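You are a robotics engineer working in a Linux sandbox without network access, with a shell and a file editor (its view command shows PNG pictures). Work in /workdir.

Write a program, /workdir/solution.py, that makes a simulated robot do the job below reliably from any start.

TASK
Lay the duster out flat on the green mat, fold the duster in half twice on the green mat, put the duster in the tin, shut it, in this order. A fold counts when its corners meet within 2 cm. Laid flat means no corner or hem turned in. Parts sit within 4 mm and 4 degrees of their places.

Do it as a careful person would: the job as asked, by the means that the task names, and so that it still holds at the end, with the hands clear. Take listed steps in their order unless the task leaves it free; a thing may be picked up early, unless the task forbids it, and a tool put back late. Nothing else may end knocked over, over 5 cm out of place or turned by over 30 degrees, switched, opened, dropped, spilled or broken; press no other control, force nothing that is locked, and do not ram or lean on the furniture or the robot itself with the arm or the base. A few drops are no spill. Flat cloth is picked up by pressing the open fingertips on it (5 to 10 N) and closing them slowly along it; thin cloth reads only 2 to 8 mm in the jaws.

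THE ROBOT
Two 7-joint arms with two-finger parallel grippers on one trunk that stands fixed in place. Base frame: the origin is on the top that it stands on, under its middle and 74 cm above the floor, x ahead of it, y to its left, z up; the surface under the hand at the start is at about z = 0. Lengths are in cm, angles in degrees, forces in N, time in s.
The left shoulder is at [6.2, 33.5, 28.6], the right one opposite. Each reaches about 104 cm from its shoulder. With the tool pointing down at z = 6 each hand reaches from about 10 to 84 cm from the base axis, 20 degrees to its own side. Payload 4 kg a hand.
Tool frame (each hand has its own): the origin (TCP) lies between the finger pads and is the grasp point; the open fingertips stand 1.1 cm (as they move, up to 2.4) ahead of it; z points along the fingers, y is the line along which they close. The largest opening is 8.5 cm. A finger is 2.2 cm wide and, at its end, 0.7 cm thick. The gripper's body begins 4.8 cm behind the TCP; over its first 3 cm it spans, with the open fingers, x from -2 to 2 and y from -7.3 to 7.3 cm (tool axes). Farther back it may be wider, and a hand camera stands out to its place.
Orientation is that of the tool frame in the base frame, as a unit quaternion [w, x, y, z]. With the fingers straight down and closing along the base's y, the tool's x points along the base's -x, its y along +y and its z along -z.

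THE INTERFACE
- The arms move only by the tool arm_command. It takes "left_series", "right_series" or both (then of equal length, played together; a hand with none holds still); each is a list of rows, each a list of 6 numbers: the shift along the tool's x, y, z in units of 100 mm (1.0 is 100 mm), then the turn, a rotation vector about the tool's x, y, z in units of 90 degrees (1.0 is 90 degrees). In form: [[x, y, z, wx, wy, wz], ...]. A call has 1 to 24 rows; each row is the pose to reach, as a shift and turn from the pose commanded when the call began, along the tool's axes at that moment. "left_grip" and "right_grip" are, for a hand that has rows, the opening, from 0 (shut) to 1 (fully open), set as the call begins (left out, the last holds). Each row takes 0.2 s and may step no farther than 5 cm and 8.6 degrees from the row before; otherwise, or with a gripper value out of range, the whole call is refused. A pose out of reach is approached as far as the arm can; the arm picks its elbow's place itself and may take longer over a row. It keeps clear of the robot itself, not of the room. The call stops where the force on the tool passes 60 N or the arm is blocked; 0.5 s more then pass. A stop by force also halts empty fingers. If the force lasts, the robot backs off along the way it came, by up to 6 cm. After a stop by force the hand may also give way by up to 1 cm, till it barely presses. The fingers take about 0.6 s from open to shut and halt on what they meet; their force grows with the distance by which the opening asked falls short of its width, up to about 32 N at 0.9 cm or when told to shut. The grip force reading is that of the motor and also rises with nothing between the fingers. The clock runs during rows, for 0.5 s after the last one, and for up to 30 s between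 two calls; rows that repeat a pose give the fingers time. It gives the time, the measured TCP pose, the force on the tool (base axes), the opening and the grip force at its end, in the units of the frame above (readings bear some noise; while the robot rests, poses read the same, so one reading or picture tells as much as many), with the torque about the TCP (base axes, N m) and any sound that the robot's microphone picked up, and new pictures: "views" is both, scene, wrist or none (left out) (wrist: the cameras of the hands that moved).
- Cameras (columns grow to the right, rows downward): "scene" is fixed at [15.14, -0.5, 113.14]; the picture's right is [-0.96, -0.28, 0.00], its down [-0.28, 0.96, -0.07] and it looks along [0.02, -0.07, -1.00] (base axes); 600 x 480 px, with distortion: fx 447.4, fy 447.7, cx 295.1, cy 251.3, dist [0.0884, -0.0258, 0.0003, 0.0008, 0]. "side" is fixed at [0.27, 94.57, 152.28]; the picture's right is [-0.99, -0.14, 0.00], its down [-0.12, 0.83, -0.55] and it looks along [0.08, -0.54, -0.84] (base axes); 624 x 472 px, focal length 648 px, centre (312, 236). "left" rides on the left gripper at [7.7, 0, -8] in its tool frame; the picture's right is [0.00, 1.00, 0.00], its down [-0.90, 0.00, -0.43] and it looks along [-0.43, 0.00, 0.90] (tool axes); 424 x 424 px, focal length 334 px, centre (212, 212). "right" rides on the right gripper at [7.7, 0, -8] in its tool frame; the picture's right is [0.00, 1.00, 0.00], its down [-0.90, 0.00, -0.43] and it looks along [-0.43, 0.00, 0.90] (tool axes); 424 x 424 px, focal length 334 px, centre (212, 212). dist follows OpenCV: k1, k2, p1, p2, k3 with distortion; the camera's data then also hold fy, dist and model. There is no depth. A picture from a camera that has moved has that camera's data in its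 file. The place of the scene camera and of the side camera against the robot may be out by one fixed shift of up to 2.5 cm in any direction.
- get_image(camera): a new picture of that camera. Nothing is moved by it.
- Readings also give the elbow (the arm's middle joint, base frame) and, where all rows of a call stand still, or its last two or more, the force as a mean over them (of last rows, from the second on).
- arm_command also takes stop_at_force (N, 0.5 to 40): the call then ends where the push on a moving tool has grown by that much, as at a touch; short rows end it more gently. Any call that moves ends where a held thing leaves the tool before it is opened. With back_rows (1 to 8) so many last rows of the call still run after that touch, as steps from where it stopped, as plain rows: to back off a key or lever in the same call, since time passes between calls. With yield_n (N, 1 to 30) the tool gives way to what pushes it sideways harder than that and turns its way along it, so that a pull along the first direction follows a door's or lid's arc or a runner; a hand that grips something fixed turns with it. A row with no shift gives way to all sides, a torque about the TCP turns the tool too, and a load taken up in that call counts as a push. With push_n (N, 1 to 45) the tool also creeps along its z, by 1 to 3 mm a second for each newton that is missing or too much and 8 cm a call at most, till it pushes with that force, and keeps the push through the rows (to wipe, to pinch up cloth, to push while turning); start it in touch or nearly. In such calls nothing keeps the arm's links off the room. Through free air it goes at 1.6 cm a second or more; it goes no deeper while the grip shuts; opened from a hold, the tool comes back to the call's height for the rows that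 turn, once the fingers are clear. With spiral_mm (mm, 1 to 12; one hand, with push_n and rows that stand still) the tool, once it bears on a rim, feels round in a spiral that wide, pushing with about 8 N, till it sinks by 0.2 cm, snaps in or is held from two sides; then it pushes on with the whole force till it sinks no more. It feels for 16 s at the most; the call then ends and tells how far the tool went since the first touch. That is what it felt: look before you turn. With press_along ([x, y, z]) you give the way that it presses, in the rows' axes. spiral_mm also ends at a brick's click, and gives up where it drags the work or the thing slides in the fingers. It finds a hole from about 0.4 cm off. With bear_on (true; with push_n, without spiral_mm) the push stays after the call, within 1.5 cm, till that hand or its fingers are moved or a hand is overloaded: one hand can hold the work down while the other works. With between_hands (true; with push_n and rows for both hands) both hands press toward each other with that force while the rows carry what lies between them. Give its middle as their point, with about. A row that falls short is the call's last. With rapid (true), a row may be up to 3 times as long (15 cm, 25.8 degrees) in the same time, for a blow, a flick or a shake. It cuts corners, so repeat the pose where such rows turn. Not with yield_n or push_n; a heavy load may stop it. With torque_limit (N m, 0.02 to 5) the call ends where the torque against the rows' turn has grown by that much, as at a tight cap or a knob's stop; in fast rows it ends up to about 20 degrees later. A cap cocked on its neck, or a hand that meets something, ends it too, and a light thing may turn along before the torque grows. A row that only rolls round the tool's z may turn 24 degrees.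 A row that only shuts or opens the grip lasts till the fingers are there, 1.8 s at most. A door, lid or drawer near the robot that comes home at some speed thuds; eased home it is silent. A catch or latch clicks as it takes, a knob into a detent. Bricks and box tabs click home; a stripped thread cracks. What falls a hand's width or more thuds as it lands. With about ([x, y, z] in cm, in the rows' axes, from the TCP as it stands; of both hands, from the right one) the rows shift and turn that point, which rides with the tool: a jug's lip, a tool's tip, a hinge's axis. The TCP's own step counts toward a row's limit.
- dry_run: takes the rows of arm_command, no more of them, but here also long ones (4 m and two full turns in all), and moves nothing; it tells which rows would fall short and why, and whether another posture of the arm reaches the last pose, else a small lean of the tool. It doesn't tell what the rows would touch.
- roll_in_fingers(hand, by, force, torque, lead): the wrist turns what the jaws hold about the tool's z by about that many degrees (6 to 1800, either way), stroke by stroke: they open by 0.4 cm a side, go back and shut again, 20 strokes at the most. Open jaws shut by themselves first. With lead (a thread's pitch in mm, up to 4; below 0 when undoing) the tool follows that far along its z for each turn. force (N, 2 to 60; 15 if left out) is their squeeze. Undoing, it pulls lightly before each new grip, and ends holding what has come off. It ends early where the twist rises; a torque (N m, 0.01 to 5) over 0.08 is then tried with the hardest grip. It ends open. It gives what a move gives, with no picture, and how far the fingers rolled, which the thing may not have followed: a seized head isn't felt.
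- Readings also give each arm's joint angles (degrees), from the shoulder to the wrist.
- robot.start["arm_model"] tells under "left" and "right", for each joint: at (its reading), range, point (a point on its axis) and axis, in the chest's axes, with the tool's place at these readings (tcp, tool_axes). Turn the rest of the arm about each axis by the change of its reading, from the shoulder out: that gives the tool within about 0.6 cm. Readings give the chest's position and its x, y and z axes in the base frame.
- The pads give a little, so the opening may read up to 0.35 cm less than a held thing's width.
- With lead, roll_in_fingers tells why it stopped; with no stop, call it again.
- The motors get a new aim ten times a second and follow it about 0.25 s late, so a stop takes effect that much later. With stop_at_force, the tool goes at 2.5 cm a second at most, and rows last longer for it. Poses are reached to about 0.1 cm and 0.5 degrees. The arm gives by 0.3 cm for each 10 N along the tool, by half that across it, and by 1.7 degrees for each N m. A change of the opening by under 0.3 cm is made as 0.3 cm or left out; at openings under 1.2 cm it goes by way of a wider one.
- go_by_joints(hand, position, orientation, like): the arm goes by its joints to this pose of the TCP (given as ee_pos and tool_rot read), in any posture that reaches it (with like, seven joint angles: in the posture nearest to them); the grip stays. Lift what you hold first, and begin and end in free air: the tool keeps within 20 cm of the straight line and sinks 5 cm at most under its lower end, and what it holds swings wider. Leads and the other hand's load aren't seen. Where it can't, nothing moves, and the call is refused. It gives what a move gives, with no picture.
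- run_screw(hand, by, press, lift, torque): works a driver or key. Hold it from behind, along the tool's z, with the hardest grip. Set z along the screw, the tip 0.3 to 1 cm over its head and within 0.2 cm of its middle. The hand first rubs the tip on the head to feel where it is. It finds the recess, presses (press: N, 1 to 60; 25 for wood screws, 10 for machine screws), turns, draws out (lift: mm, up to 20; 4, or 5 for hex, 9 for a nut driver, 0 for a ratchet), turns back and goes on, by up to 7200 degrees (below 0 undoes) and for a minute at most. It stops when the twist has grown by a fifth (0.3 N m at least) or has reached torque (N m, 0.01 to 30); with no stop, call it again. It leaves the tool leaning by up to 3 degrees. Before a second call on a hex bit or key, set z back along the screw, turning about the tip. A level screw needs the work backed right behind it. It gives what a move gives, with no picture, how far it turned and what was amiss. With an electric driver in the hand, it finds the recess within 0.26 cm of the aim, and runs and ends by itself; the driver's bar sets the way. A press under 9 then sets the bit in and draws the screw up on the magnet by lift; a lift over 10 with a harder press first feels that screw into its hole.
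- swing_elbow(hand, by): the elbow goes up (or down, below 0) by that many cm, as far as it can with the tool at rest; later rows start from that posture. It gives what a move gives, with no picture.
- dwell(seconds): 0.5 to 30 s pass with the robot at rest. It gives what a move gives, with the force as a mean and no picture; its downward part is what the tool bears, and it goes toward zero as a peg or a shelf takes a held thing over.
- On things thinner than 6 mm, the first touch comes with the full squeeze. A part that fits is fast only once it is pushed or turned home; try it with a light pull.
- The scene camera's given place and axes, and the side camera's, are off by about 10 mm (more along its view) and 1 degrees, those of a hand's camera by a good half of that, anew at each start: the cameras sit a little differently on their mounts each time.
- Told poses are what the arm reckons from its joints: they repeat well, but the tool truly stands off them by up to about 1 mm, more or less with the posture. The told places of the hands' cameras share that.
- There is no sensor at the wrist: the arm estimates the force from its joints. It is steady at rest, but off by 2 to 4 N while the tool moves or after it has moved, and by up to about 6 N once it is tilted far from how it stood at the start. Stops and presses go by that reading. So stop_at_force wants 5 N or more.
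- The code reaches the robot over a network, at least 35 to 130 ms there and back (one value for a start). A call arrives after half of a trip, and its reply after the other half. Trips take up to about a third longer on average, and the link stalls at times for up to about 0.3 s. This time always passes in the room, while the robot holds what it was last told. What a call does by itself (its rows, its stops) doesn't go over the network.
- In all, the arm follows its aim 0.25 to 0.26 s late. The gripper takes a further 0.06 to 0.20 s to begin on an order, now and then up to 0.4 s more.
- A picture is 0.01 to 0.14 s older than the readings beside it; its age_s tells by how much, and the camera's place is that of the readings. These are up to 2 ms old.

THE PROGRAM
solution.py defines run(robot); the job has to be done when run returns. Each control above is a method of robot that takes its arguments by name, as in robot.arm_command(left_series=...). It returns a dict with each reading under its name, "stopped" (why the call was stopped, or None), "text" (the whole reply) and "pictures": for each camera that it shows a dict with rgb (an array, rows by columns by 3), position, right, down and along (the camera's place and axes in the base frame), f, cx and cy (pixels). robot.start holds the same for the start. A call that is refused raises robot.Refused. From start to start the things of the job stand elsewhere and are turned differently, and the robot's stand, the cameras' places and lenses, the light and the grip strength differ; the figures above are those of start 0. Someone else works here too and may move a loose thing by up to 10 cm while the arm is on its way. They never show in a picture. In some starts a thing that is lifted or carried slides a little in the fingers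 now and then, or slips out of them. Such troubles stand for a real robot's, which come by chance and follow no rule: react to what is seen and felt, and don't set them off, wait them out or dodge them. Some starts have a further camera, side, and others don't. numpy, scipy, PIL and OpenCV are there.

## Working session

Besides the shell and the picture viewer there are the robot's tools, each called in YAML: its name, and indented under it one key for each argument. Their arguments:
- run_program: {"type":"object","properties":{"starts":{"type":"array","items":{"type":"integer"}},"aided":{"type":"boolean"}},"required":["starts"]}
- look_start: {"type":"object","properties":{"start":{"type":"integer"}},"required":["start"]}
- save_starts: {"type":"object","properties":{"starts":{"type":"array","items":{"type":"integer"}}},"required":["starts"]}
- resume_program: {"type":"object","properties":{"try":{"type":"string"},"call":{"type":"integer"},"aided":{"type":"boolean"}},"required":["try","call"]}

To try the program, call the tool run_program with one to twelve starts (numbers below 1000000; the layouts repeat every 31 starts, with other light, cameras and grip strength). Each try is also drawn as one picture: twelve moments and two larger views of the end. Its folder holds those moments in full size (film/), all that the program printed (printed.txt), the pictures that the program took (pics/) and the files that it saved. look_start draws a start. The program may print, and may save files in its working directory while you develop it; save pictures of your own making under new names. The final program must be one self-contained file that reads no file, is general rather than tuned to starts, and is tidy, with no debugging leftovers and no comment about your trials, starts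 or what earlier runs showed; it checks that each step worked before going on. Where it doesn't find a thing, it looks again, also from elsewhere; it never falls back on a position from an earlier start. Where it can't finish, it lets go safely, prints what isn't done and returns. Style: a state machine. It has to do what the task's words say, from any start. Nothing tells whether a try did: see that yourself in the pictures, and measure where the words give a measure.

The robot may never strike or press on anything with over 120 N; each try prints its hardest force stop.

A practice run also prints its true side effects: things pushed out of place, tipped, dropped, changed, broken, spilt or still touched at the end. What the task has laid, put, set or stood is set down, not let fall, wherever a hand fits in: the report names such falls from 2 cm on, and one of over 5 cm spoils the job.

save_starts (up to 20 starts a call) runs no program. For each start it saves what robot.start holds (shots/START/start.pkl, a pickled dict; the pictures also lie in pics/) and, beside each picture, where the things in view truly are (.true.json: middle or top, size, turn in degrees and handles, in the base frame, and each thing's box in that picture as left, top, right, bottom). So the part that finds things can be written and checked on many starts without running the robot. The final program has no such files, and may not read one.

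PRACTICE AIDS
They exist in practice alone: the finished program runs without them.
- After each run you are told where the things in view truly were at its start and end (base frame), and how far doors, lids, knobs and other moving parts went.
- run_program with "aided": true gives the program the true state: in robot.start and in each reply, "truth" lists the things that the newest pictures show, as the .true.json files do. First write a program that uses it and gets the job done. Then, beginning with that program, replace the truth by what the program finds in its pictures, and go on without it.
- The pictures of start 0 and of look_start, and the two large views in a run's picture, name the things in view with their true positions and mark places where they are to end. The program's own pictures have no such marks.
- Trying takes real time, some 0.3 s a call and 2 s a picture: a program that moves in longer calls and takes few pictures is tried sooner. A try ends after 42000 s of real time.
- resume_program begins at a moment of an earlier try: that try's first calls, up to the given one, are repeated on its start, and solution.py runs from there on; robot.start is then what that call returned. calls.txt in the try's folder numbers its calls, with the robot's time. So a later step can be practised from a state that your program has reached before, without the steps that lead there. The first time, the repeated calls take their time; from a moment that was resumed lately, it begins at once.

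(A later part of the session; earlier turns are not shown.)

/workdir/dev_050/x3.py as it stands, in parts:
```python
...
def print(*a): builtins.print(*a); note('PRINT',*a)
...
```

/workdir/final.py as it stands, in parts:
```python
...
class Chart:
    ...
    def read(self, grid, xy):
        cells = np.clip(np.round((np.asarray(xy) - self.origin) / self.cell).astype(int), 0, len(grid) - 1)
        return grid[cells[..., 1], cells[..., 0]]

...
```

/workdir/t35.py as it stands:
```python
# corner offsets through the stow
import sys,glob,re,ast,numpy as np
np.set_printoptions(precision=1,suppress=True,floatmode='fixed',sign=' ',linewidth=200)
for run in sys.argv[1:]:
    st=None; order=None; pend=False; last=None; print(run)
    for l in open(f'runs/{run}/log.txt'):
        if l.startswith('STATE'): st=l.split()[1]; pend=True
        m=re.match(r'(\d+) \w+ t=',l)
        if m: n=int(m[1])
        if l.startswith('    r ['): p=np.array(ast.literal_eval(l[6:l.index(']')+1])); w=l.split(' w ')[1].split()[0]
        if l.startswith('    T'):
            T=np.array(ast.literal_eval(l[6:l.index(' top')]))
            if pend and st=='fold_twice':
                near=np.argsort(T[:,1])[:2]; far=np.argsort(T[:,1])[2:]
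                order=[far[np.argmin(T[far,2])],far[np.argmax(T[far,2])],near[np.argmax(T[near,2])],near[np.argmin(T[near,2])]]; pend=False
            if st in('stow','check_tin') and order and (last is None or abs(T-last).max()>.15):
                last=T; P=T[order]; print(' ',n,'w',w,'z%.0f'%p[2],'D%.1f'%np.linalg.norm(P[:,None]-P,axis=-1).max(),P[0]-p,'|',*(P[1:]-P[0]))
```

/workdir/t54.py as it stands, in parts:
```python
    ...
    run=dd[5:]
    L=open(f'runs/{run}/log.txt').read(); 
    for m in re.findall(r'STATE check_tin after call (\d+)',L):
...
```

```bash
cd /workdir; python3 t35.py 050_start406 050_start415 050_start417 050_start414 050_start408 050_start412 050_start416 050_start421| cut -c1-150; for n in 406 415; do python3 - <<EOF
import re
L=open('runs/050_start$n/log.txt').read()
i=L.index('STATE stow'); j=L.index('STATE check_tin')
s=L[i:j]; s=s[s.index('== pinch'):]
print('\n'.join(l[:150] for l in s.split('\n') if l.startswith(('    r','== pinch')) ))
EOF
done
```

```text
050_start406
  228 w 8.51 z38 D1.3 [ -7.9  12.1 -37.5] | [-0.1 -0.1  0.4] [ 0.5 -0.3  0.9] [ 0.3 -0.7  1.0]
  246 w 0.79 z21 D14.7 [ -3.5  -1.1 -17.0] | [ 7.4 10.0 -1.9] [ 4.6 12.4 -1.4] [-2.8  1.6  4.6]
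  252 w 8.51 z27 D18.1 [ -4.6   5.2 -26.1] | [ 8.4  8.2  4.0] [ 15.6   6.5   6.6] [ 2.1 -0.3  1.1]
050_start415
  197 w 8.53 z38 D1.0 [ -1.9   8.3 -37.5] | [ 0.0 -0.4  0.2] [ 0.0  0.1  0.3] [-0.1 -0.8  0.6]
  215 w 0.99 z21 D13.2 [ -4.1   0.3 -16.7] | [ 1.4  8.6 -4.0] [ 4.1  8.7 -2.4] [-3.8  1.6  5.5]
  221 w 8.53 z27 D15.2 [ -3.3   8.3 -25.0] | [ 3.0  5.1 -1.5] [ 8.7  5.3  2.5] [-1.4 -5.4 -1.3]
050_start417
  191 w 8.52 z38 D1.4 [ -2.9  10.4 -37.6] | [ 0.0 -0.3  0.1] [-0.2  0.1  0.3] [-0.4 -0.7  1.1]
  209 w 0.19 z21 D17.8 [ -0.8  -7.3 -15.7] | [-3.8 16.0 -5.5] [-3.1 15.8 -5.2] [-4.3  0.7  3.5]
  215 w 8.52 z27 D19.1 [ -6.7   4.0 -25.9] | [ 3.8 11.3 -0.8] [  6.6  12.9   5.3] [ 2.3 -5.4  2.1]
050_start414
  199 w 8.53 z38 D0.9 [ -2.6   9.4 -37.5] | [ 0.0 -0.5  0.2] [ 0.0  0.0  0.7] [-0.2 -0.4  0.8]
  217 w 0.4 z21 D6.3 [ -3.4  -2.9 -15.9] | [-2.2 -0.9  3.9] [-2.9 -0.4  4.4] [-2.8 -1.0  5.5]
  223 w 8.53 z27 D4.4 [ -4.5   6.5 -25.9] | [-0.1 -4.1 -0.2] [-0.2 -4.1  0.1] [-0.3 -4.4  0.2]
050_start408
  202 w 8.52 z38 D1.3 [ -5.6  11.7 -37.5] | [ 0.1 -0.2  0.2] [-0.3  0.0  0.3] [-0.1 -0.6  1.1]
  220 w 1.04 z21 D6.4 [ -6.0  -0.4 -15.4] | [ 0.1  1.2  0.0] [-0.3  3.8  2.0] [-0.3  5.1  3.9]
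  226 w 8.48 z27 D3.4 [  1.2   7.7 -26.2] | [ 0.1  0.2  0.3] [-1.5 -0.9  0.4] [-2.4 -2.1  0.9]
  235 w 8.52 z27 D2.7 [ -1.6   4.9 -26.2] | [ 0.2  0.0  1.8] [-1.3  0.3  1.1] [-2.3 -0.7  0.9]
  244 w 8.52 z27 D2.8 [ -1.5   4.9 -26.3] | [ 0.2 -0.1  2.2] [-1.5  0.3  1.5] [-2.4 -0.3  1.2]
050_start412
  230 w 8.53 z38 D0.9 [-10.2  10.4 -37.5] | [ 0.0 -0.3  0.2] [ 0.1  0.6  0.3] [ 0.1 -0.2  0.8]
  248 w 0.28 z21 D4.4 [ -4.4  -3.9 -15.1] | [-0.7  1.4  0.0] [-0.2  1.9 -0.3] [-2.0  2.6  2.9]
  254 w 8.53 z27 D3.3 [ -5.1   3.1 -26.3] | [-0.2  0.2  0.2] [ 0.0  1.1  0.5] [ 0.6 -2.1  0.4]
  263 w 8.53 z27 D2.9 [ -7.7  -1.1 -26.2] | [-0.2  0.1  0.1] [ 0.4  0.5  1.5] [ 0.2 -2.1  0.3]
  272 w 8.53 z27 D2.9 [ -7.0  -0.0 -26.1] | [ 0.0  0.0  1.1] [ 0.5  0.4  2.3] [-0.3 -1.7  0.5]
  281 w 8.48 z27 D3.1 [ -7.8  -0.8 -26.2] | [ 0.2  0.1  1.5] [ 0.8  0.6  2.9] [-0.6 -0.8  1.1]
050_start416
  187 w 8.51 z38 D1.5 [ -5.2  11.4 -37.5] | [ 0.0 -0.4  0.2] [-0.4  0.5  0.3] [-0.2 -0.2  1.5]
  205 w 0.33 z21 D5.6 [ -6.1  -1.1 -14.9] | [ 0.1  1.6  0.1] [-0.3  2.7  0.8] [-0.9  4.3  3.4]
  211 w 8.51 z27 D2.4 [ -0.5   7.1 -26.2] | [ 0.0  0.1  0.3] [-0.2 -0.2  0.7] [-1.1 -1.7  1.3]
  220 w 8.51 z27 D2.3 [ -3.5   5.0 -26.2] | [ 0.0  0.2  0.3] [-0.3 -0.1  0.6] [-1.2 -1.6  1.0]
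  229 w 8.51 z27 D2.1 [ -3.4   5.3 -26.3] | [ 0.0  0.0  0.2] [-0.1  0.1  1.2] [-1.0 -1.3  1.3]
  238 w 8.51 z27 D2.6 [ -2.8   5.2 -26.3] | [-0.6  0.1  0.1] [-0.6  0.1  2.5] [-1.6 -0.5  1.8]
050_start421
  202 w 8.53 z38 D1.9 [ -6.7  11.8 -37.5] | [ 0.0 -0.3  0.2] [ 0.5  0.8  0.3] [ 0.9 -0.1  1.7]
  220 w 1.05 z21 D5.5 [ -6.4  -0.1 -15.0] | [-0.2  1.2  0.3] [-0.2  2.6  1.6] [ 0.3  4.2  3.5]
  226 w 8.48 z27 D2.8 [ -1.1   8.0 -26.3] | [ 0.0  0.1  0.5] [-0.1 -0.7  0.5] [-0.2 -2.1  1.8]
  235 w 8.53 z27 D2.7 [ -5.1   4.2 -26.3] | [ 0.1  0.0  1.0] [-0.2 -0.5  0.8] [-0.2 -1.9  1.9]
  244 w 8.48 z27 D2.4 [ -5.0   4.3 -26.4] | [ 0.2  0.0  1.5] [-0.1 -0.2  1.4] [-0.2 -1.4  1.9]
  253 w 8.48 z27 D2.3 [ -5.1   4.1 -26.4] | [ 0.1  0.0  1.5] [-0.2 -0.2  1.4] [-0.2 -1.0  2.1]
== pinch [. right [24.4, 16.5, 0.5, -2.8, -0.3, -6.0] 5.20 13.00 87.16 0.50] -> True
    r [24.85, 21.33, 21.28] F [1.4, 0.6, -1.2] w 0.79 36.6 q [78, 41, 16, 65, -10, 76, -67] e [12, -6, 60]
    r [39.11, -5.56, 21.31] F [-0.3, 0.0, 0.3] w 0.79 37.2 q [50, 22, 15, 98, -6, 61, -18] e [17, -21, 68]
    r [39.13, -5.58, 21.29] F [-0.2, -0.3, 0.0] w 0.79 36.8 q [50, 22, 15, 98, -6, 61, -18] e [17, -21, 68]
    r [36.0, 4.98, 17.26] F [0.4, -1.1, 2.1] w 0.79 36.7 q [59, 31, 12, 91, -7, 59, -30] e [18, -15, 65]
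    r [40.87, -12.23, 3.89] F [0.7, 1.2, 1.9] w 0.23 37.3 q [56, 42, 22, 109, 1, 38, -24] e [22, -10, 60]
    r [41.15, -13.33, 4.13] F [1.5, 1.9, -1.2] w 2.61 0.0 q [55, 41, 22, 110, 1, 37, -23] e [23, -11, 60]
    r [41.14, -13.35, 14.19] F [0.7, 1.2, -1.3] w 2.64 0.0 q [57, 30, 24, 105, 5, 52, -23] e [18, -16, 65]
== pinch [. right [24.4, 16.5, 0.5, -1.4, -0.2, -6.0] 5.20 13.00 88.56 0.50] -> True
    r [24.63, 21.92, 21.35] F [1.2, 1.1, 0.1] w 0.99 13.4 q [64, 42, -14, 63, 9, 76, -78] e [19, -8, 60]
    r [45.46, -8.72, 21.25] F [0.2, 0.6, 0.6] w 0.99 12.9 q [20, 27, -18, 91, 9, 64, -25] e [24, -27, 66]
    r [45.44, -8.71, 21.24] F [0.4, 0.3, 1.0] w 0.99 13.5 q [20, 27, -17, 91, 9, 64, -25] e [24, -27, 66]
    r [42.61, 1.98, 17.33] F [-0.2, -0.1, 0.6] w 0.99 13.2 q [33, 35, -17, 85, 11, 61, -37] e [26, -20, 63]
    r [47.27, -15.27, 3.77] F [0.0, 0.4, 1.3] w 0.99 13.0 q [31, 43, -3, 102, 26, 43, -39] e [31, -18, 59]
    r [47.58, -16.43, 4.14] F [-0.1, 0.1, 1.3] w 3.4 0.1 q [30, 42, -3, 103, 26, 43, -38] e [31, -19, 60]
    r [47.63, -16.47, 14.19] F [0.5, 0.0, 2.0] w 3.4 0.1 q [28, 32, -6, 98, 22, 57, -32] e [26, -23, 64]
```

```bash
cd /workdir; cat c.py | head -20; python3 c.py 4 380 050_start406 246r 251r 252r 2>&1 | tail -1; ls runs/050_start406/*.pkl | tr '\n' ' ' | sed 's/runs.050_start406.//g' | cut -c1-900; ls runs/050_start406/film | head -20
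```

```text
# c.py cols size run n[cam] ... : crop of the scene picture round the duster (or raw wrist with l/r/w)
import sys,os;from ld import *
cols,H=int(sys.argv[1]),int(sys.argv[2]);ims=[];C=dict(l='left',r='right',s='scene',d='side')
for a in sys.argv[3:]:
    if '_' in a: run=a;continue
    n=int(a.rstrip('lrsdw')); d=ld(run,n); P=d['pictures']
    for c in a.lstrip('0123456789') or 's':
        name=C.get(c) or [k for k in P if k in('left','right')][0]
        if name not in P: ims.append(np.zeros((H,H,3),np.uint8)); continue
        p=P[name]; im=p['rgb'][:,:,::-1]
        if c in 'sd':
            t=[t for t in d['truth'] if t['name']=='duster']; x=np.array(t[0]['centre'] if t else [24,15,0])-p['position']; v=np.array([p['right'],p['down'],p['along']])@x
            u=(int(p['cx']+p['f']*v[0]/v[2]),int(p['cy']+p['f']*v[1]/v[2])); im=cv2.getRectSubPix(np.ascontiguousarray(im),(150,150),u)
        if os.environ.get("Z") and c in "lrw": im=im[170:350,122:302]
        im=np.uint8(255*(cv2.resize(im,(H,H),interpolation=cv2.INTER_AREA if H<im.shape[0] else cv2.INTER_CUBIC)/255.)**.8)
        cv2.putText(im,f'{run[:3]}.{run[9:]} {n}{c}',(3,14),0,.5,(0,0,255),1);ims.append(im)
while len(ims)%cols: ims.append(0*ims[0])
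cv2.imwrite('/workdir/m.png',np.vstack([np.hstack(ims[i:i+cols]) for i in range(0,len(ims),cols)]))
FileNotFoundError: [Errno 2] No such file or directory: '/workdir/runs/050_start406/r251.pkl'
r000.pkl r002.pkl r004.pkl r007.pkl r009.pkl r014.pkl r016.pkl r019.pkl r021.pkl r023.pkl r032.pkl r033.pkl r038.pkl r040.pkl r055.pkl r058.pkl r069.pkl r078.pkl r079.pkl r081.pkl r083.pkl r084.pkl r085.pkl r086.pkl r090.pkl r093.pkl r100.pkl r102.pkl r109.pkl r111.pkl r118.pkl r120.pkl r127.pkl r129.pkl r136.pkl r138.pkl r140.pkl r143.pkl r155.pkl r164.pkl r166.pkl r167.pkl r168.pkl r172.pkl r175.pkl r189.pkl r215.pkl r217.pkl r226.pkl r228.pkl r230.pkl r246.pkl r252.pkl r254.pkl r263.pkl r265.pkl r267.pkl r269.pkl r272.pkl r289.pkl r292.pkl r303.pkl r312.pkl r313.pkl r316.pkl r318.pkl r319.pkl r320.pkl r321.pkl r324.pkl r326.pkl r339.pkl r348.pkl r349.pkl r351.pkl r353.pkl r354.pkl r355.pkl r356.pkl r362.pkl r364.pkl r375.pkl r384.pkl r385.pkl r387.pkl r389.pkl r390.pkl r391.pkl r392.pkl r395.pkl r397.pkl r405.pkl r407.pkl r414.pkl r417.pkl r425.pkl r428.pkl r439.pkl r448.pkl r449.pkl 
00_0s.png
01_105s.png
02_192s.png
03_374s.png
04_553s.png
05_660s.png
06_724s.png
07_783s.png
08_794s.png
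09_901s.png
10_916s.png
11_922s.png
```

```bash
cd /workdir; for r in 039 040 041 043 044 046 047 048 049; do grep -h "^AT_PACKET" dev_$r/hands.py; python3 t42.py $r | cut -c1-62; done 2>&1
```

```text
AT_PACKET = Pinch(1.7, 5.2, 10.0, 90, 0.0, 0.6)
039 0   S0 o5.2 p10.0 tilt5.8 w [0.72] 0.68 chg 0.3 in -0.6 -0
039 6   S0 o5.2 p10.0 tilt5.8 w [1.09] 1.09 chg 1.0 in -0.5 -0
039 8   S0 o5.2 p10.0 tilt5.8 w [0.65] 0.61 chg 2.4 in -0.3 -0
039 10  S0 o5.2 p10.0 tilt5.8 w [0.68] 0.65 chg 0.5 in -0.2 -0
039 12  S0 o5.2 p10.0 tilt5.8 w [0.6] 0.6 chg 0.3 in -0.3 -0.3
039 26  S0 o5.2 p10.0 tilt5.8 w [0.59] 0.59 chg 2.1 in -0.4 -0
AT_PACKET = Pinch(1.7, 5.2, 10.0, 90, 0.0, 0.6)
040 125 S0 o5.2 p10.0 tilt5.8 w [1.0] 1.0 chg 16.1 in -0.3 -0.
040 126 S1 o6.2 p10.0 tilt5.0 w [0.47] 0.47 chg 1.9 in -0.3 -0
040 128 S0 o5.2 p10.0 tilt5.8 w [0.6] 0.6 chg 1.2 in -0.4 -0.4
040 129 S1 o6.2 p10.0 tilt5.0 w [0.81] 0.64 chg 0.5 in -0.4 -0
040 135 S0 o5.2 p10.0 tilt5.8 w [1.09] 1.09 chg 0.6 in -0.4 -0
040 140 S0 o5.8 p10.0 tilt5.3 w [0.36, 0.4] 0.4 chg 1.2 in -0.
040 141 S1 o6.2 p10.0 tilt5.0 w [0.78] 0.78 chg 2.1 in -0.4 -0
040 143 S0 o5.2 p10.0 tilt5.8 w [0.56] 0.56 chg 1.0 in -0.3 -0
040 144 S1 o6.2 p10.0 tilt5.0 w [0.52] 0.52 chg 0.3 in -0.4 -0
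040 145 S0 o5.8 p10.0 tilt5.3 w [0.36, 0.53] 0.53 chg 10.8 in 
040 146 S1 o6.2 p10.0 tilt5.0 w [1.15] 1.21 chg 0.4 in -0.6 -0
AT_PACKET = Pinch(1.7, 5.2, 10.0, 90, 0.0, 0.6)
AT_PACKET = Pinch(1.7, 5.2, 10.0, 90, 0.0, 0.6)
AT_PACKET = Pinch(1.7, 5.7, 10.0, 90, 0.0, 0.6)
044 155 S0 o5.7 p10.0 tilt5.4 w [0.76] 0.72 chg 1.5 in -0.4 -0
044 157 S0 o5.7 p10.0 tilt5.4 w [0.33] 0.33 chg 1.7 in -0.4 -0
044 158 S1 o5.7 p15.0 tilt5.4 w [0.97] 0.97 chg 0.4 in -0.5 -0
044 160 S1 o5.7 p15.0 tilt5.4 w [1.05] 1.05 chg 0.6 in -0.4 -0
044 161 S0 o5.7 p10.0 tilt5.4 w [0.43] 0.4 chg 2.7 in -0.4 -0.
044 162 S0 o5.7 p10.0 tilt5.4 w [0.72] 0.72 chg 1.5 in -0.3 -0
044 163 S1 o5.7 p15.0 tilt5.4 w [0.36] 0.36 chg 0.5 in -0.5 -0
044 165 S1 o5.7 p15.0 tilt5.4 w [1.03] 1.03 chg 0.9 in -0.6 -0
044 167 S0 o5.7 p10.0 tilt5.4 w [0.8] 0.76 chg 0.9 in -0.4 -0.
044 169 S0 o5.7 p10.0 tilt5.4 w [0.43] 0.41 chg 1.7 in -0.3 -0
044 173 S1 o5.7 p15.0 tilt5.4 w [0.48] 0.48 chg 2.2 in -0.5 -0
044 181 S1 o5.7 p15.0 tilt5.4 w [0.61] 0.61 chg 1.8 in -0.4 -0
AT_PACKET = Pinch(1.7, 5.7, 15.0, 90, 0.0, 0.6)
046 192 S0 o5.9 p15.0 tilt5.2 w [0.41, 0.67] 0.67 chg 2.7 in -
046 254 S0 o5.9 p15.0 tilt5.2 w [0.53, 0.84] 0.84 chg 1.3 in -
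AT_PACKET = Pinch(1.7, 5.2, 10.0, 90, 0.0, 0.62)
047 314 S0 o5.2 p13.0 tilt6.0 w [0.96] 0.96 chg 0.9 in +0.1 -0
047 339 S0 o5.2 p13.0 tilt6.0 w [0.4] 0.4 chg 4.1 in +0.1 -0.1
AT_PACKET = Pinch(1.7, 5.2, 10.0, 90, layers=0.62, lead=0.25)
048 341 S0 o5.2 p10.0 tilt6.0 w [0.43] 0.43 chg 1.8 in +0.1 +0
048 343 S0 o5.2 p10.0 tilt6.0 w [1.12] 1.12 chg 1.8 in +0.1 -0
048 344 S0 o5.2 p10.0 tilt6.0 w [0.36] 0.36 chg 2.9 in +0.1 -0
048 347 S0 o5.2 p13.0 tilt6.0 w [0.39] 0.39 chg 2.2 in +0.1 -0
048 348 S0 o5.2 p13.0 tilt6.0 w [0.99] 0.99 chg 0.4 in +0.2 -0
048 363 S0 o5.2 p13.0 tilt6.0 w [0.89] 0.89 chg 0.6 in +0.1 -0
048 364 S0 o5.2 p10.0 tilt6.0 w [0.43] 0.43 chg 3.0 in +0.1 -0
048 368 S0 o5.2 p13.0 tilt6.0 w [0.75] 0.75 chg 1.5 in +0.1 -0
AT_PACKET = Pinch(1.7, 5.2, 13.0, 90, layers=0.62, ledge=0.5)
049 377 S  o5.2 p13.0 tilt6.0 w [1.04] 1.04 chg 0.8 in +0.1 -0
049 378 S  o5.2 p13.0 tilt6.0 w [0.78] 0.78 chg 3.1 in +0.0 -0
049 380 S  o5.2 p13.0 tilt6.0 w [0.87] 0.87 chg 0.8 in +0.1 -0
049 389 S  o5.2 p13.0 tilt6.0 w [1.08] 1.08 chg 2.0 in +0.1 -0
049 390 S  o5.2 p13.0 tilt6.0 w [1.09] 1.09 chg 1.6 in +0.1 -0
049 391 S  o5.2 p13.0 tilt6.0 w [0.68] 0.68 chg 3.2 in +0.1 -0
049 393 S  o5.2 p13.0 tilt6.0 w [0.97] 0.97 chg 0.8 in +0.1 -0
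049 398 S  o5.2 p13.0 tilt6.0 w [0.85] 0.32 chg 2.0 in +0.1 -0
```

```bash
cd /workdir; python3 t35.py $(ls -d runs/049_start* runs/048_start* | sed 's/runs.//') | grep -v z38 | cut -c1-130 | awk '/start/{n=$1;next}{print n,$0}'
```

```text
048_start341   224 w 0.43 z3 D1.5 [-6.6  9.3 -3.0] | [ 0.0  0.5  0.2] [ 0.3  1.5  0.2] [ 0.5  0.8  0.9]
048_start341   225 w 0.43 z21 D5.8 [ -5.2  -2.5 -14.4] | [-2.0  2.5  0.9] [-1.5  3.2  0.9] [-1.4  4.9  2.8]
048_start341   226 w 0.43 z21 D5.7 [ -1.8  -5.0 -14.6] | [-3.9  0.5  1.2] [-3.5  1.0  1.0] [-4.5  1.9  3.0]
048_start341   227 w 0.43 z21 D5.7 [ -0.9  -5.5 -14.4] | [-4.1  0.3  0.9] [-3.7  0.8  0.7] [-4.8  1.7  2.6]
048_start341   228 w 0.43 z17 D5.9 [ -1.7  -5.1 -14.7] | [-4.0  0.6  1.2] [-3.6  1.1  1.0] [-4.6  2.1  3.0]
048_start341   229 w 0.41 z4 D2.4 [-11.6   1.2  -2.8] | [-0.4 -2.0 -0.4] [-0.3 -1.3 -0.1] [ 0.7 -2.3  0.4]
048_start343   201 w 2.96 z3 D0.7 [-6.7 11.4 -2.4] | [ 0.0 -0.4  0.2] [ 0.0  0.2  0.5] [ 0.0  0.2  0.5]
048_start343   204 w 1.12 z3 D0.6 [-6.7 10.1 -2.6] | [ 0.0 -0.3  0.2] [ 0.0  0.3  0.3] [ 0.0  0.3  0.3]
048_start343   207 w 1.12 z3 D0.7 [-6.8 10.0 -3.0] | [ 0.0 -0.2  0.2] [ 0.0  0.5  0.3] [ 0.0  0.5  0.3]
048_start343   208 w 1.12 z21 D4.0 [ -5.5  -2.9 -15.3] | [-1.5  3.0  0.5] [-0.8  3.6  1.6] [-0.8  3.6  1.6]
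048_start343   209 w 1.12 z21 D4.0 [ -3.8  -4.6 -15.2] | [-2.3  1.4  0.4] [-2.2  3.0  1.6] [-2.2  3.0  1.6]
048_start343   210 w 1.12 z21 D2.7 [ -5.2  -2.8 -15.3] | [-1.3  0.7  0.5] [-1.0  1.9  1.7] [-1.0  1.9  1.7]
048_start343   211 w 1.12 z17 D3.3 [ -4.8  -2.7 -15.5] | [-1.9  1.4  0.7] [-1.5  2.3  1.8] [-1.5  2.3  1.8]
048_start343   212 w 1.09 z4 D1.1 [-10.2   7.6  -3.2] | [-0.3 -0.1  0.2] [ 0.7 -0.5  0.4] [ 0.7 -0.5  0.4]
048_start344   215 w 3.17 z3 D0.9 [-6.8 10.6 -2.5] | [ 0.1 -0.1  0.2] [ 0.0  0.7  0.6] [ 0.0  0.0  0.8]
048_start344   216 w 2.35 z3 D1.2 [-6.8 10.2 -2.5] | [ 0.1 -0.1  0.2] [ 0.0  0.8  0.6] [-0.1 -0.4  0.8]
048_start344   217 w 1.44 z3 D1.2 [-6.8  9.4 -2.5] | [ 0.1  0.1  0.1] [ 0.1  1.0  0.7] [-0.1 -0.1  0.6]
048_start344   218 w 0.53 z3 D1.6 [-6.8  9.2 -2.6] | [ 0.1  0.1  0.2] [ 0.1  1.0  0.7] [-0.3 -0.5  0.8]
048_start344   219 w 0.53 z3 D1.8 [-6.8  9.2 -2.6] | [ 0.1  0.1  0.2] [ 0.1  1.0  0.7] [-0.4 -0.7  0.8]
048_start344   221 w 0.36 z3 D2.8 [-6.8  9.2 -3.0] | [ 0.1  0.1  0.1] [ 0.0  1.0  0.6] [-0.9 -1.7  0.7]
048_start344   222 w 0.36 z21 D5.9 [ -4.5  -2.0 -15.3] | [-1.6  1.6  1.4] [-0.9  2.6  1.4] [-2.2  3.3  4.4]
048_start344   223 w 0.36 z21 D5.8 [ -3.5  -3.4 -15.3] | [-2.1  0.7  1.4] [-1.4  1.9  1.3] [-3.0  2.3  4.4]
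048_start344   224 w 0.36 z21 D5.8 [ -3.3  -3.7 -15.2] | [-2.2  0.9  1.3] [-1.5  2.0  1.2] [-3.1  2.5  4.2]
048_start344   225 w 0.36 z17 D5.9 [ -3.6  -2.9 -15.3] | [-2.2  1.0  1.4] [-1.6  2.1  1.4] [-3.2  2.2  4.5]
048_start344   226 w 0.36 z4 D3.6 [-9.0  7.1 -3.4] | [-1.1 -1.6  0.3] [-0.2 -0.5  0.7] [-0.7 -3.4  0.8]
048_start344   227 w 2.76 z4 D3.5 [-9.4  8.3 -3.7] | [-1.1 -1.6  0.3] [-0.3 -0.5  0.7] [-0.7 -3.3  0.8]
048_start347   233 w 2.89 z3 D2.3 [-5.3  9.5 -2.2] | [-1.4  1.2  0.1] [-1.1  2.0  0.2] [-1.2  1.0  0.5]
048_start347   239 w 0.39 z3 D2.5 [-5.4  7.8 -2.7] | [-1.5  1.4 -0.1] [-1.2  2.2 -0.1] [-1.3  1.4  0.3]
048_start347   240 w 0.39 z21 D3.1 [ -6.2   0.9 -11.3] | [-2.6  0.1  1.1] [-0.9  2.1 -0.5] [-0.9  2.5  0.8]
048_start347   241 w 0.39 z21 D3.7 [ -6.1  -1.4 -11.3] | [-2.8  0.0  1.2] [-1.5  3.0 -0.5] [-1.5  3.2  0.8]
048_start347   242 w 0.39 z21 D3.6 [ -5.9  -2.0 -11.4] | [-2.9  0.1  1.3] [-1.6  2.8 -0.5] [-1.7  3.1  0.8]
048_start347   243 w 0.39 z17 D3.3 [ -6.2  -0.3 -11.3] | [-2.7 -0.9  1.3] [-1.4  1.5 -0.5] [-1.5  1.9  0.9]
048_start347   244 w 0.39 z4 D3.2 [-7.8  4.6 -3.2] | [-2.4 -0.4  0.6] [-1.1  2.4 -0.2] [-1.0  2.0  0.1]
048_start348   200 w 3.8 z3 D1.0 [-7.1 11.7 -2.3] | [ 0.1 -0.5  0.2] [ 0.7 -0.2  0.4] [ 0.2 -0.8  0.5]
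048_start348   201 w 2.96 z3 D1.1 [-7.1 11.3 -2.4] | [ 0.1 -0.5  0.2] [ 0.6 -0.2  0.4] [ 0.1 -1.0  0.5]
048_start348   203 w 1.37 z3 D1.0 [-7.1 10.3 -2.5] | [ 0.1 -0.2  0.2] [ 0.7  0.1  0.4] [ 0.1 -0.7  0.5]
048_start348   204 w 1.03 z3 D1.1 [-7.0  9.9 -2.4] | [ 0.2  0.4  0.1] [ 0.8  0.7  0.3] [ 0.3 -0.1  0.4]
048_start348   208 w 0.99 z21 D3.3 [ -5.9   0.6 -14.1] | [ 0.2  1.4  0.4] [ 0.0  1.9  0.7] [-0.6  2.1  2.5]
048_start348   209 w 0.99 z21 D3.7 [ -5.3  -2.5 -14.3] | [-0.3  2.0  0.4] [-0.7  2.3  0.6] [-1.5  2.4  2.4]
048_start348   210 w 0.99 z21 D3.5 [ -5.3  -2.4 -14.3] | [-0.3  2.0  0.4] [-0.6  2.1  0.6] [-1.4  2.2  2.4]
048_start348   211 w 0.99 z17 D3.2 [ -5.8  -0.7 -14.2] | [-0.2  1.4  0.5] [-0.6  1.5  0.7] [-1.3  1.4  2.6]
048_start348   212 w 0.99 z4 D1.3 [-10.4   6.4  -3.4] | [ 0.0 -0.2  0.2] [ 0.7  0.6  0.3] [ 0.7 -0.7  0.5]
048_start348   213 w 3.38 z4 D1.3 [-10.4   6.9  -3.7] | [ 0.0 -0.2  0.2] [ 0.7  0.5  0.3] [ 0.8 -0.8  0.5]
048_start363   223 w 2.87 z3 D1.6 [-6.5 11.4 -2.2] | [ 0.0 -0.5  0.1] [-0.3 -0.1  0.3] [ 0.2 -1.1  1.2]
048_start363   225 w 1.39 z3 D1.4 [-6.5 10.2 -2.5] | [ 0.0 -0.4  0.2] [-0.3  0.1  0.3] [ 0.3 -0.5  1.3]
048_start363   226 w 0.99 z3 D1.4 [-6.4  9.9 -2.6] | [ 0.2  0.4  0.1] [ 0.0  0.9  0.2] [ 0.6  0.2  1.3]
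048_start363   230 w 0.89 z21 D3.2 [ -6.3   0.6 -13.6] | [-0.4  0.1  0.1] [-0.1  1.5  0.2] [ 0.0  2.5  2.0]
048_start363   231 w 0.89 z21 D3.2 [ -6.3  -1.6 -13.6] | [-0.5 -0.1  0.2] [-0.3  1.4  0.2] [-0.3  2.5  1.9]
048_start363   232 w 0.89 z21 D3.0 [ -6.3  -0.8 -13.6] | [-0.7  0.5  0.2] [-0.3  1.3  0.2] [-0.4  2.3  1.9]
048_start363   233 w 0.89 z17 D2.8 [ -6.5   0.1 -13.5] | [-0.5  0.0  0.1] [-0.2  1.1  0.2] [-0.3  2.0  2.0]
048_start363   234 w 0.89 z4 D1.3 [-8.0  8.8 -3.3] | [-0.2  0.1  0.2] [ 0.4  0.5  0.2] [ 0.8 -0.3  1.0]
048_start363   235 w 3.27 z4 D1.5 [-8.2  9.8 -3.6] | [-0.1  0.1  0.2] [ 0.5  0.5  0.3] [ 0.9 -0.4  1.1]
048_start363   285 w 8.51 z27 D1.5 [ -3.6   8.4 -26.1] | [-0.1  0.1  0.2] [ 0.4  0.4  0.3] [ 0.9 -0.5  1.1]
048_start364   244 w 0.47 z3 D1.0 [-6.6  9.3 -2.6] | [ 0.1 -0.2  0.2] [-0.3  0.7  0.3] [-0.3  0.1  0.6]
048_start364   248 w 0.43 z21 D4.6 [ -4.9  -0.1 -15.0] | [-1.1  2.7  2.1] [-1.0  3.0  1.9] [-1.2  3.1  3.2]
048_start364   249 w 0.43 z21 D5.5 [ -5.1  -1.5 -15.1] | [-1.1  3.8  2.2] [-0.9  4.1  1.9] [-1.1  4.3  3.2]
048_start364   250 w 0.43 z21 D5.2 [ -5.0  -1.2 -15.1] | [-1.1  3.5  2.2] [-0.9  3.8  1.9] [-1.1  4.0  3.2]
048_start364   251 w 0.43 z17 D5.3 [ -4.8  -0.3 -15.2] | [-1.3  3.5  2.5] [-0.9  3.7  2.1] [-1.0  3.9  3.4]
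048_start364   252 w 0.43 z4 D3.3 [-5.7 10.3 -3.4] | [-2.4 -2.2  0.0] [-1.1 -1.0  0.3] [-1.3 -1.8  0.4]
048_start368   202 w 3.0 z3 D1.1 [-6.7 11.5 -2.4] | [ 0.0 -0.2  0.2] [-0.1  0.1  0.5] [-0.1 -0.9  0.6]
048_start368   204 w 1.27 z3 D0.9 [-6.6 10.5 -2.5] | [ 0.0 -0.2  0.2] [-0.1  0.1  0.5] [-0.1 -0.7  0.6]
048_start368   205 w 0.81 z3 D0.8 [-6.6 10.1 -2.6] | [ 0.1  0.2  0.1] [-0.1  0.6  0.5] [ 0.0 -0.2  0.6]
048_start368   209 w 0.75 z21 D6.6 [ -4.8  -1.9 -15.8] | [-1.6  0.6  1.8] [-1.4  4.0  2.4] [-2.1  4.5  4.4]
048_start368   210 w 0.75 z21 D5.7 [ -4.1  -3.7 -15.6] | [-1.3 -0.4  1.7] [-2.1  3.2  2.0] [-2.8  2.9  4.0]
048_start368   211 w 0.75 z21 D5.3 [ -4.8  -2.2 -15.8] | [-1.5  0.3  1.7] [-1.5  3.1  2.3] [-2.2  2.4  4.2]
048_start368   212 w 0.75 z17 D6.2 [ -4.0  -2.4 -15.9] | [-1.9  0.1  1.7] [-2.3  3.9  2.5] [-3.1  3.2  4.3]
048_start368   213 w 0.75 z4 D2.3 [-8.7  9.6 -3.2] | [-0.4 -1.0  0.5] [ 0.9 -0.6  0.9] [ 0.4 -2.2  0.7]
049_start377   201 w 1.04 z3 D1.0 [-7.0 10.5 -2.5] | [ 0.2  0.5  0.1] [ 0.3  0.9  0.3] [-0.1  0.0  0.4]
049_start377   205 w 1.04 z21 D3.4 [ -5.6   1.1 -14.2] | [ 0.4  1.4  0.2] [ 0.2  1.9  0.6] [-0.9  2.1  2.5]
049_start377   206 w 1.04 z21 D3.9 [ -5.8   0.7 -14.1] | [ 1.1  1.8  0.0] [ 1.1  2.6  0.3] [ 0.1  3.2  2.2]
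049_start377   207 w 1.04 z21 D3.5 [ -5.3   1.7 -14.3] | [ 0.9  1.4  0.2] [ 0.9  2.0  0.5] [-0.1  2.6  2.4]
049_start377   208 w 1.04 z17 D3.7 [ -5.7   1.0 -14.2] | [ 0.9  1.6  0.0] [ 0.9  2.2  0.4] [-0.1  2.9  2.3]
049_start377   209 w 1.04 z4 D1.6 [-4.3 11.1 -3.4] | [ 0.0  0.0  0.2] [ 0.4  0.0  0.4] [-0.7 -1.1  0.4]
049_start378   219 w 2.11 z3 D1.6 [-5.6 10.9 -1.5] | [-1.1  0.2  0.6] [-0.9  0.8  1.0] [-0.9 -0.2  0.8]
049_start378   220 w 1.24 z3 D1.5 [-5.6 10.8 -1.5] | [-1.1  0.2  0.6] [-0.9  0.6  1.0] [-1.0 -0.5  0.6]
049_start378   221 w 0.96 z3 D1.3 [-6.6 10.6 -2.3] | [-0.1  0.2  0.2] [ 0.0  0.7  0.4] [-0.1 -0.6  0.6]
049_start378   225 w 0.78 z21 D5.5 [ -4.4  -1.5 -16.3] | [-1.2  1.3 -0.2] [-1.6  1.6  2.3] [-2.4  2.0  4.5]
049_start378   226 w 0.78 z21 D6.5 [ -2.5  -3.6 -16.4] | [-1.6  0.6 -0.3] [-2.6  1.3  2.2] [-4.1  2.2  4.5]
049_start378   227 w 0.78 z21 D5.9 [ -3.8  -2.4 -16.5] | [-1.6  1.3 -0.1] [-2.0  1.5  2.4] [-3.1  1.9  4.7]
049_start378   228 w 0.78 z17 D6.8 [ -4.3  -1.7 -16.5] | [-1.4  1.3 -0.1] [-2.0  2.2  2.5] [-2.8  3.8  4.9]
049_start378   229 w 0.65 z4 D3.3 [-7.5  9.9 -2.5] | [-0.6  0.1  0.6] [-0.5 -1.5 -0.3] [-0.8 -3.1 -0.3]
049_start378   230 w 3.04 z4 D3.6 [-7.8 10.5 -2.7] | [-0.4  0.2  0.4] [-0.3 -1.7 -0.2] [-0.6 -3.3 -0.2]
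049_start380   199 w 2.17 z3 D1.0 [-7.0 11.3 -2.3] | [ 0.2 -0.3  0.1] [ 0.1 -0.1  0.7] [ 0.2 -0.7  0.7]
049_start380   200 w 1.29 z3 D0.9 [-7.1 11.1 -2.4] | [ 0.2 -0.2  0.2] [ 0.1  0.1  0.7] [ 0.2 -0.6  0.7]
049_start380   201 w 0.99 z3 D0.9 [-7.0 10.4 -2.3] | [ 0.3  0.5  0.0] [ 0.1  0.8  0.5] [ 0.2  0.1  0.5]
049_start380   205 w 0.87 z21 D2.9 [ -6.0   0.5 -14.2] | [ 0.1  0.7  0.4] [ 0.5  2.4  1.0] [-0.7  1.5  2.4]
049_start380   206 w 0.87 z21 D3.1 [ -5.8   1.4 -14.2] | [ 0.3  0.8  0.4] [ 1.2  2.7  0.9] [-0.3  2.0  2.4]
049_start380   207 w 0.87 z21 D3.2 [ -5.7   1.2 -14.2] | [ 0.3  0.8  0.4] [ 1.2  2.6  0.8] [-0.3  2.1  2.4]
049_start380   208 w 0.87 z17 D3.2 [ -5.2   2.5 -14.2] | [ 0.3  0.7  0.4] [ 0.9  2.4  1.2] [-0.7  1.7  2.6]
049_start380   209 w 0.87 z4 D1.5 [-3.7 11.5 -3.0] | [ 0.0  0.0  0.3] [ 0.7 -0.1  0.9] [-0.4 -1.0  0.6]
049_start380   210 w 3.27 z4 D1.5 [-3.3 13.1 -3.3] | [ 0.0  0.0  0.3] [ 0.7 -0.1  1.0] [-0.3 -1.1  0.6]
049_start389   200 w 2.28 z3 D0.9 [-6.8 10.7 -2.5] | [ 0.0 -0.1  0.2] [-0.4  0.5  0.5] [ 0.0  0.1  0.9]
049_start389   201 w 1.53 z3 D0.9 [-6.9 10.7 -2.6] | [ 0.0 -0.1  0.2] [-0.3  0.5  0.6] [ 0.1  0.0  0.9]
049_start389   202 w 1.12 z3 D0.9 [-6.8 10.8 -2.5] | [-0.1 -0.1  0.2] [-0.4  0.4  0.7] [ 0.1 -0.1  0.8]
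049_start389   206 w 1.08 z21 D4.8 [ -6.0  -0.8 -15.2] | [ 0.1  1.9  0.2] [-0.2  2.8  1.8] [-0.9  3.2  3.5]
049_start389   207 w 1.08 z21 D5.6 [ -5.1  -3.0 -15.3] | [-0.5  1.8  0.1] [-1.3  2.9  1.8] [-1.9  3.9  3.5]
049_start389   208 w 1.08 z21 D4.6 [ -5.6  -1.8 -15.2] | [-0.2  1.8  0.2] [-0.8  2.9  1.8] [-1.5  2.6  3.5]
049_start389   209 w 1.08 z17 D5.0 [ -5.3  -1.7 -15.3] | [-0.5  1.7  0.2] [-1.2  2.6  1.9] [-1.8  3.0  3.6]
049_start389   210 w 1.08 z4 D2.2 [-7.3 10.1 -3.4] | [ 0.1  0.2  0.5] [ 0.0 -0.8  0.9] [-0.3 -2.0  0.7]
049_start389   211 w 3.49 z4 D2.3 [-7.3 11.1 -3.7] | [ 0.1  0.2  0.5] [-0.1 -0.8  0.9] [-0.4 -2.0  0.7]
049_start390   203 w 2.16 z3 D1.6 [-6.9 10.7 -2.5] | [ 0.0  0.0  0.2] [ 0.0  0.9  0.5] [-0.4 -0.4  1.4]
049_start390   205 w 1.12 z3 D1.6 [-7.0 10.9 -2.5] | [ 0.0  0.0  0.2] [ 0.0  0.9  0.4] [-0.3 -0.4  1.3]
049_start390   209 w 1.09 z21 D6.5 [ -5.8  -1.3 -15.2] | [-0.8  1.5  0.4] [-0.2  1.7  1.3] [-1.0  5.3  3.7]
049_start390   210 w 1.09 z21 D7.4 [ -5.1  -2.9 -15.2] | [-0.9  1.1  0.3] [-1.0  3.4  1.4] [-1.8  6.2  3.6]
049_start390   211 w 1.09 z21 D6.1 [ -5.5  -1.1 -15.3] | [-0.8  1.5  0.4] [-0.4  2.6  1.4] [-1.4  4.7  3.7]
049_start390   212 w 1.09 z17 D6.7 [ -5.1  -0.8 -15.4] | [-0.8  0.9  0.3] [-0.7  2.8  1.6] [-1.7  5.1  4.0]
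049_start390   213 w 1.09 z4 D2.3 [-6.5 11.0 -3.3] | [ 0.0  0.1  0.4] [ 0.7 -0.4  0.4] [ 0.0 -1.7  1.5]
049_start390   214 w 3.49 z4 D2.3 [-6.4 11.8 -3.7] | [-0.1  0.2  0.4] [ 0.6 -0.4  0.5] [-0.1 -1.7  1.5]
049_start391   204 w 3.72 z3 D1.4 [-6.8 11.9 -2.5] | [-0.1 -0.4  0.1] [ 0.2  0.2  0.3] [ 0.4 -0.5  1.3]
049_start391   205 w 2.84 z3 D1.3 [-6.8 11.7 -2.5] | [-0.2 -0.2  0.1] [ 0.1  0.4  0.2] [ 0.2 -0.3  1.2]
049_start391   206 w 1.96 z3 D1.2 [-6.8 11.6 -2.6] | [-0.1 -0.2  0.1] [ 0.1  0.5  0.3] [ 0.2 -0.3  1.1]
049_start391   208 w 0.72 z3 D1.4 [-6.8 10.5 -2.5] | [-0.1 -0.1  0.1] [ 0.1  0.5  0.3] [ 0.3 -0.5  1.2]
049_start391   212 w 0.68 z21 D6.1 [ -4.4  -1.5 -16.6] | [-0.7  1.8  0.2] [-0.9  1.9  2.1] [-2.6  2.7  4.8]
049_start391   213 w 0.68 z21 D5.9 [ -4.5  -0.4 -16.6] | [-0.7  1.3  0.3] [-0.8  1.2  2.2] [-2.6  2.0  4.9]
049_start391   214 w 0.68 z21 D5.9 [ -4.3  -0.6 -16.6] | [-0.8  1.4  0.3] [-0.9  1.3  2.1] [-2.7  2.1  4.8]
049_start391   215 w 0.68 z17 D6.0 [ -4.4   0.9 -16.6] | [-0.6  1.6  0.5] [-0.8  1.3  2.3] [-2.5  2.0  5.1]
049_start391   216 w 0.68 z4 D3.7 [-5.7 11.8 -3.4] | [-0.2  0.0  0.7] [-0.3 -1.6  0.7] [-1.3 -3.3  1.2]
049_start393   198 w 3.71 z3 D1.2 [-6.6 12.1 -2.3] | [ 0.1 -0.3  0.1] [ 0.1  0.1  0.8] [ 0.2 -0.7  0.9]
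049_start393   201 w 1.3 z3 D1.1 [-6.7 11.1 -2.4] | [ 0.1 -0.2  0.1] [ 0.1  0.3  0.8] [ 0.1 -0.7  0.9]
049_start393   202 w 0.97 z3 D1.1 [-6.5 10.5 -2.3] | [ 0.1  0.4  0.2] [ 0.2  0.8  0.8] [ 0.1 -0.2  0.9]
049_start393   206 w 0.97 z21 D3.5 [ -5.2   1.6 -14.2] | [ 0.4  1.3  0.5] [ 0.3  2.2  0.9] [-0.6  2.4  2.5]
049_start393   207 w 0.94 z21 D3.4 [ -5.0  -3.2 -14.2] | [-0.6  1.5  0.5] [-1.2  2.0  0.9] [-1.8  1.4  2.5]
049_start393   208 w 0.94 z21 D3.6 [ -3.8  -4.7 -14.2] | [-0.8  1.9  0.3] [-1.5  2.4  0.6] [-2.2  1.8  2.2]
049_start393   209 w 0.94 z17 D3.3 [ -4.9  -3.3 -14.1] | [-0.7  1.4  0.5] [-1.2  1.9  0.8] [-1.9  1.3  2.4]
049_start393   210 w 0.94 z4 D1.6 [-12.0   2.0  -3.4] | [ 0.0 -0.2  0.5] [ 0.5  0.8  0.9] [ 1.0 -0.2  1.2]
049_start393   211 w 3.31 z4 D1.5 [-12.4   2.8  -3.6] | [ 0.0 -0.2  0.5] [ 0.4  0.7  1.0] [ 1.0 -0.3  1.1]
049_start398   200 w 3.13 z3 D0.9 [-6.5 11.3 -2.5] | [ 0.0  0.0  0.4] [ 0.0  0.2  0.6] [ 0.0 -0.5  0.8]
049_start398   201 w 2.23 z3 D0.9 [-6.5 10.8 -2.6] | [ 0.1  0.4  0.4] [ 0.1  0.6  0.6] [ 0.1 -0.1  0.8]
049_start398   202 w 1.31 z3 D1.1 [-6.5 10.7 -2.5] | [ 0.1  0.4  0.4] [ 0.1  0.6  0.6] [ 0.0 -0.5  0.8]
049_start398   207 w 0.32 z21 D4.6 [ -6.1  -2.2 -15.8] | [ 0.4  1.7 -0.9] [ 0.3  3.3  1.5] [ 0.3  3.7  2.7]
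049_start398   208 w 0.32 z21 D4.6 [ -4.1  -5.1 -15.7] | [-0.6  1.7 -1.0] [-1.4  3.2  1.4] [-1.7  3.5  2.5]
049_start398   209 w 0.32 z21 D5.1 [ -4.5  -4.6 -15.7] | [-0.5  2.0 -1.0] [-1.1  3.9  1.4] [-1.3  4.2  2.6]
049_start398   210 w 0.32 z17 D4.8 [ -5.0  -3.4 -16.0] | [-0.2  1.6 -0.8] [-0.7  3.6  1.7] [-0.9  3.7  2.9]
049_start398   211 w 0.32 z4 D2.3 [-10.1   5.8  -3.4] | [ 0.1  1.5  0.9] [ 0.8 -0.4  0.9] [ 0.8 -0.7  1.0]
```

```bash
cd /workdir; python3 - <<'EOF'
import re,subprocess
args=[]
for n in (377,393,389,391,378):
    run=f'049_start{n}'; L=open(f'runs/{run}/log.txt').read(); s=L[L.index('STATE stow'):]; s=s[:s.index('== pinch')]
    c=[m for m in re.findall(r'\n(\d+) arm_[^\n]*right_grip[^\n]*push_n',s)+re.findall(r'\n(\d+) arm_[^\n]*push_n[^\n]*right_grip',s)]
    c=sorted(set(c)); c=[c[0]]+c[2:6]+[c[-1]]
    args+=[run]+[x+'r' for x in c]
print(args)
subprocess.run('Z=1 python3 c.py 6 270 '+' '.join(args),shell=True)
EOF
```

```text
['049_start377', '195r', '197r', '198r', '199r', '200r', '202r', '049_start393', '196r', '198r', '199r', '200r', '201r', '203r', '049_start389', '196r', '198r', '199r', '200r', '201r', '203r', '049_start391', '202r', '204r', '205r', '206r', '207r', '209r', '049_start378', '215r', '217r', '218r', '219r', '220r', '222r']
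```

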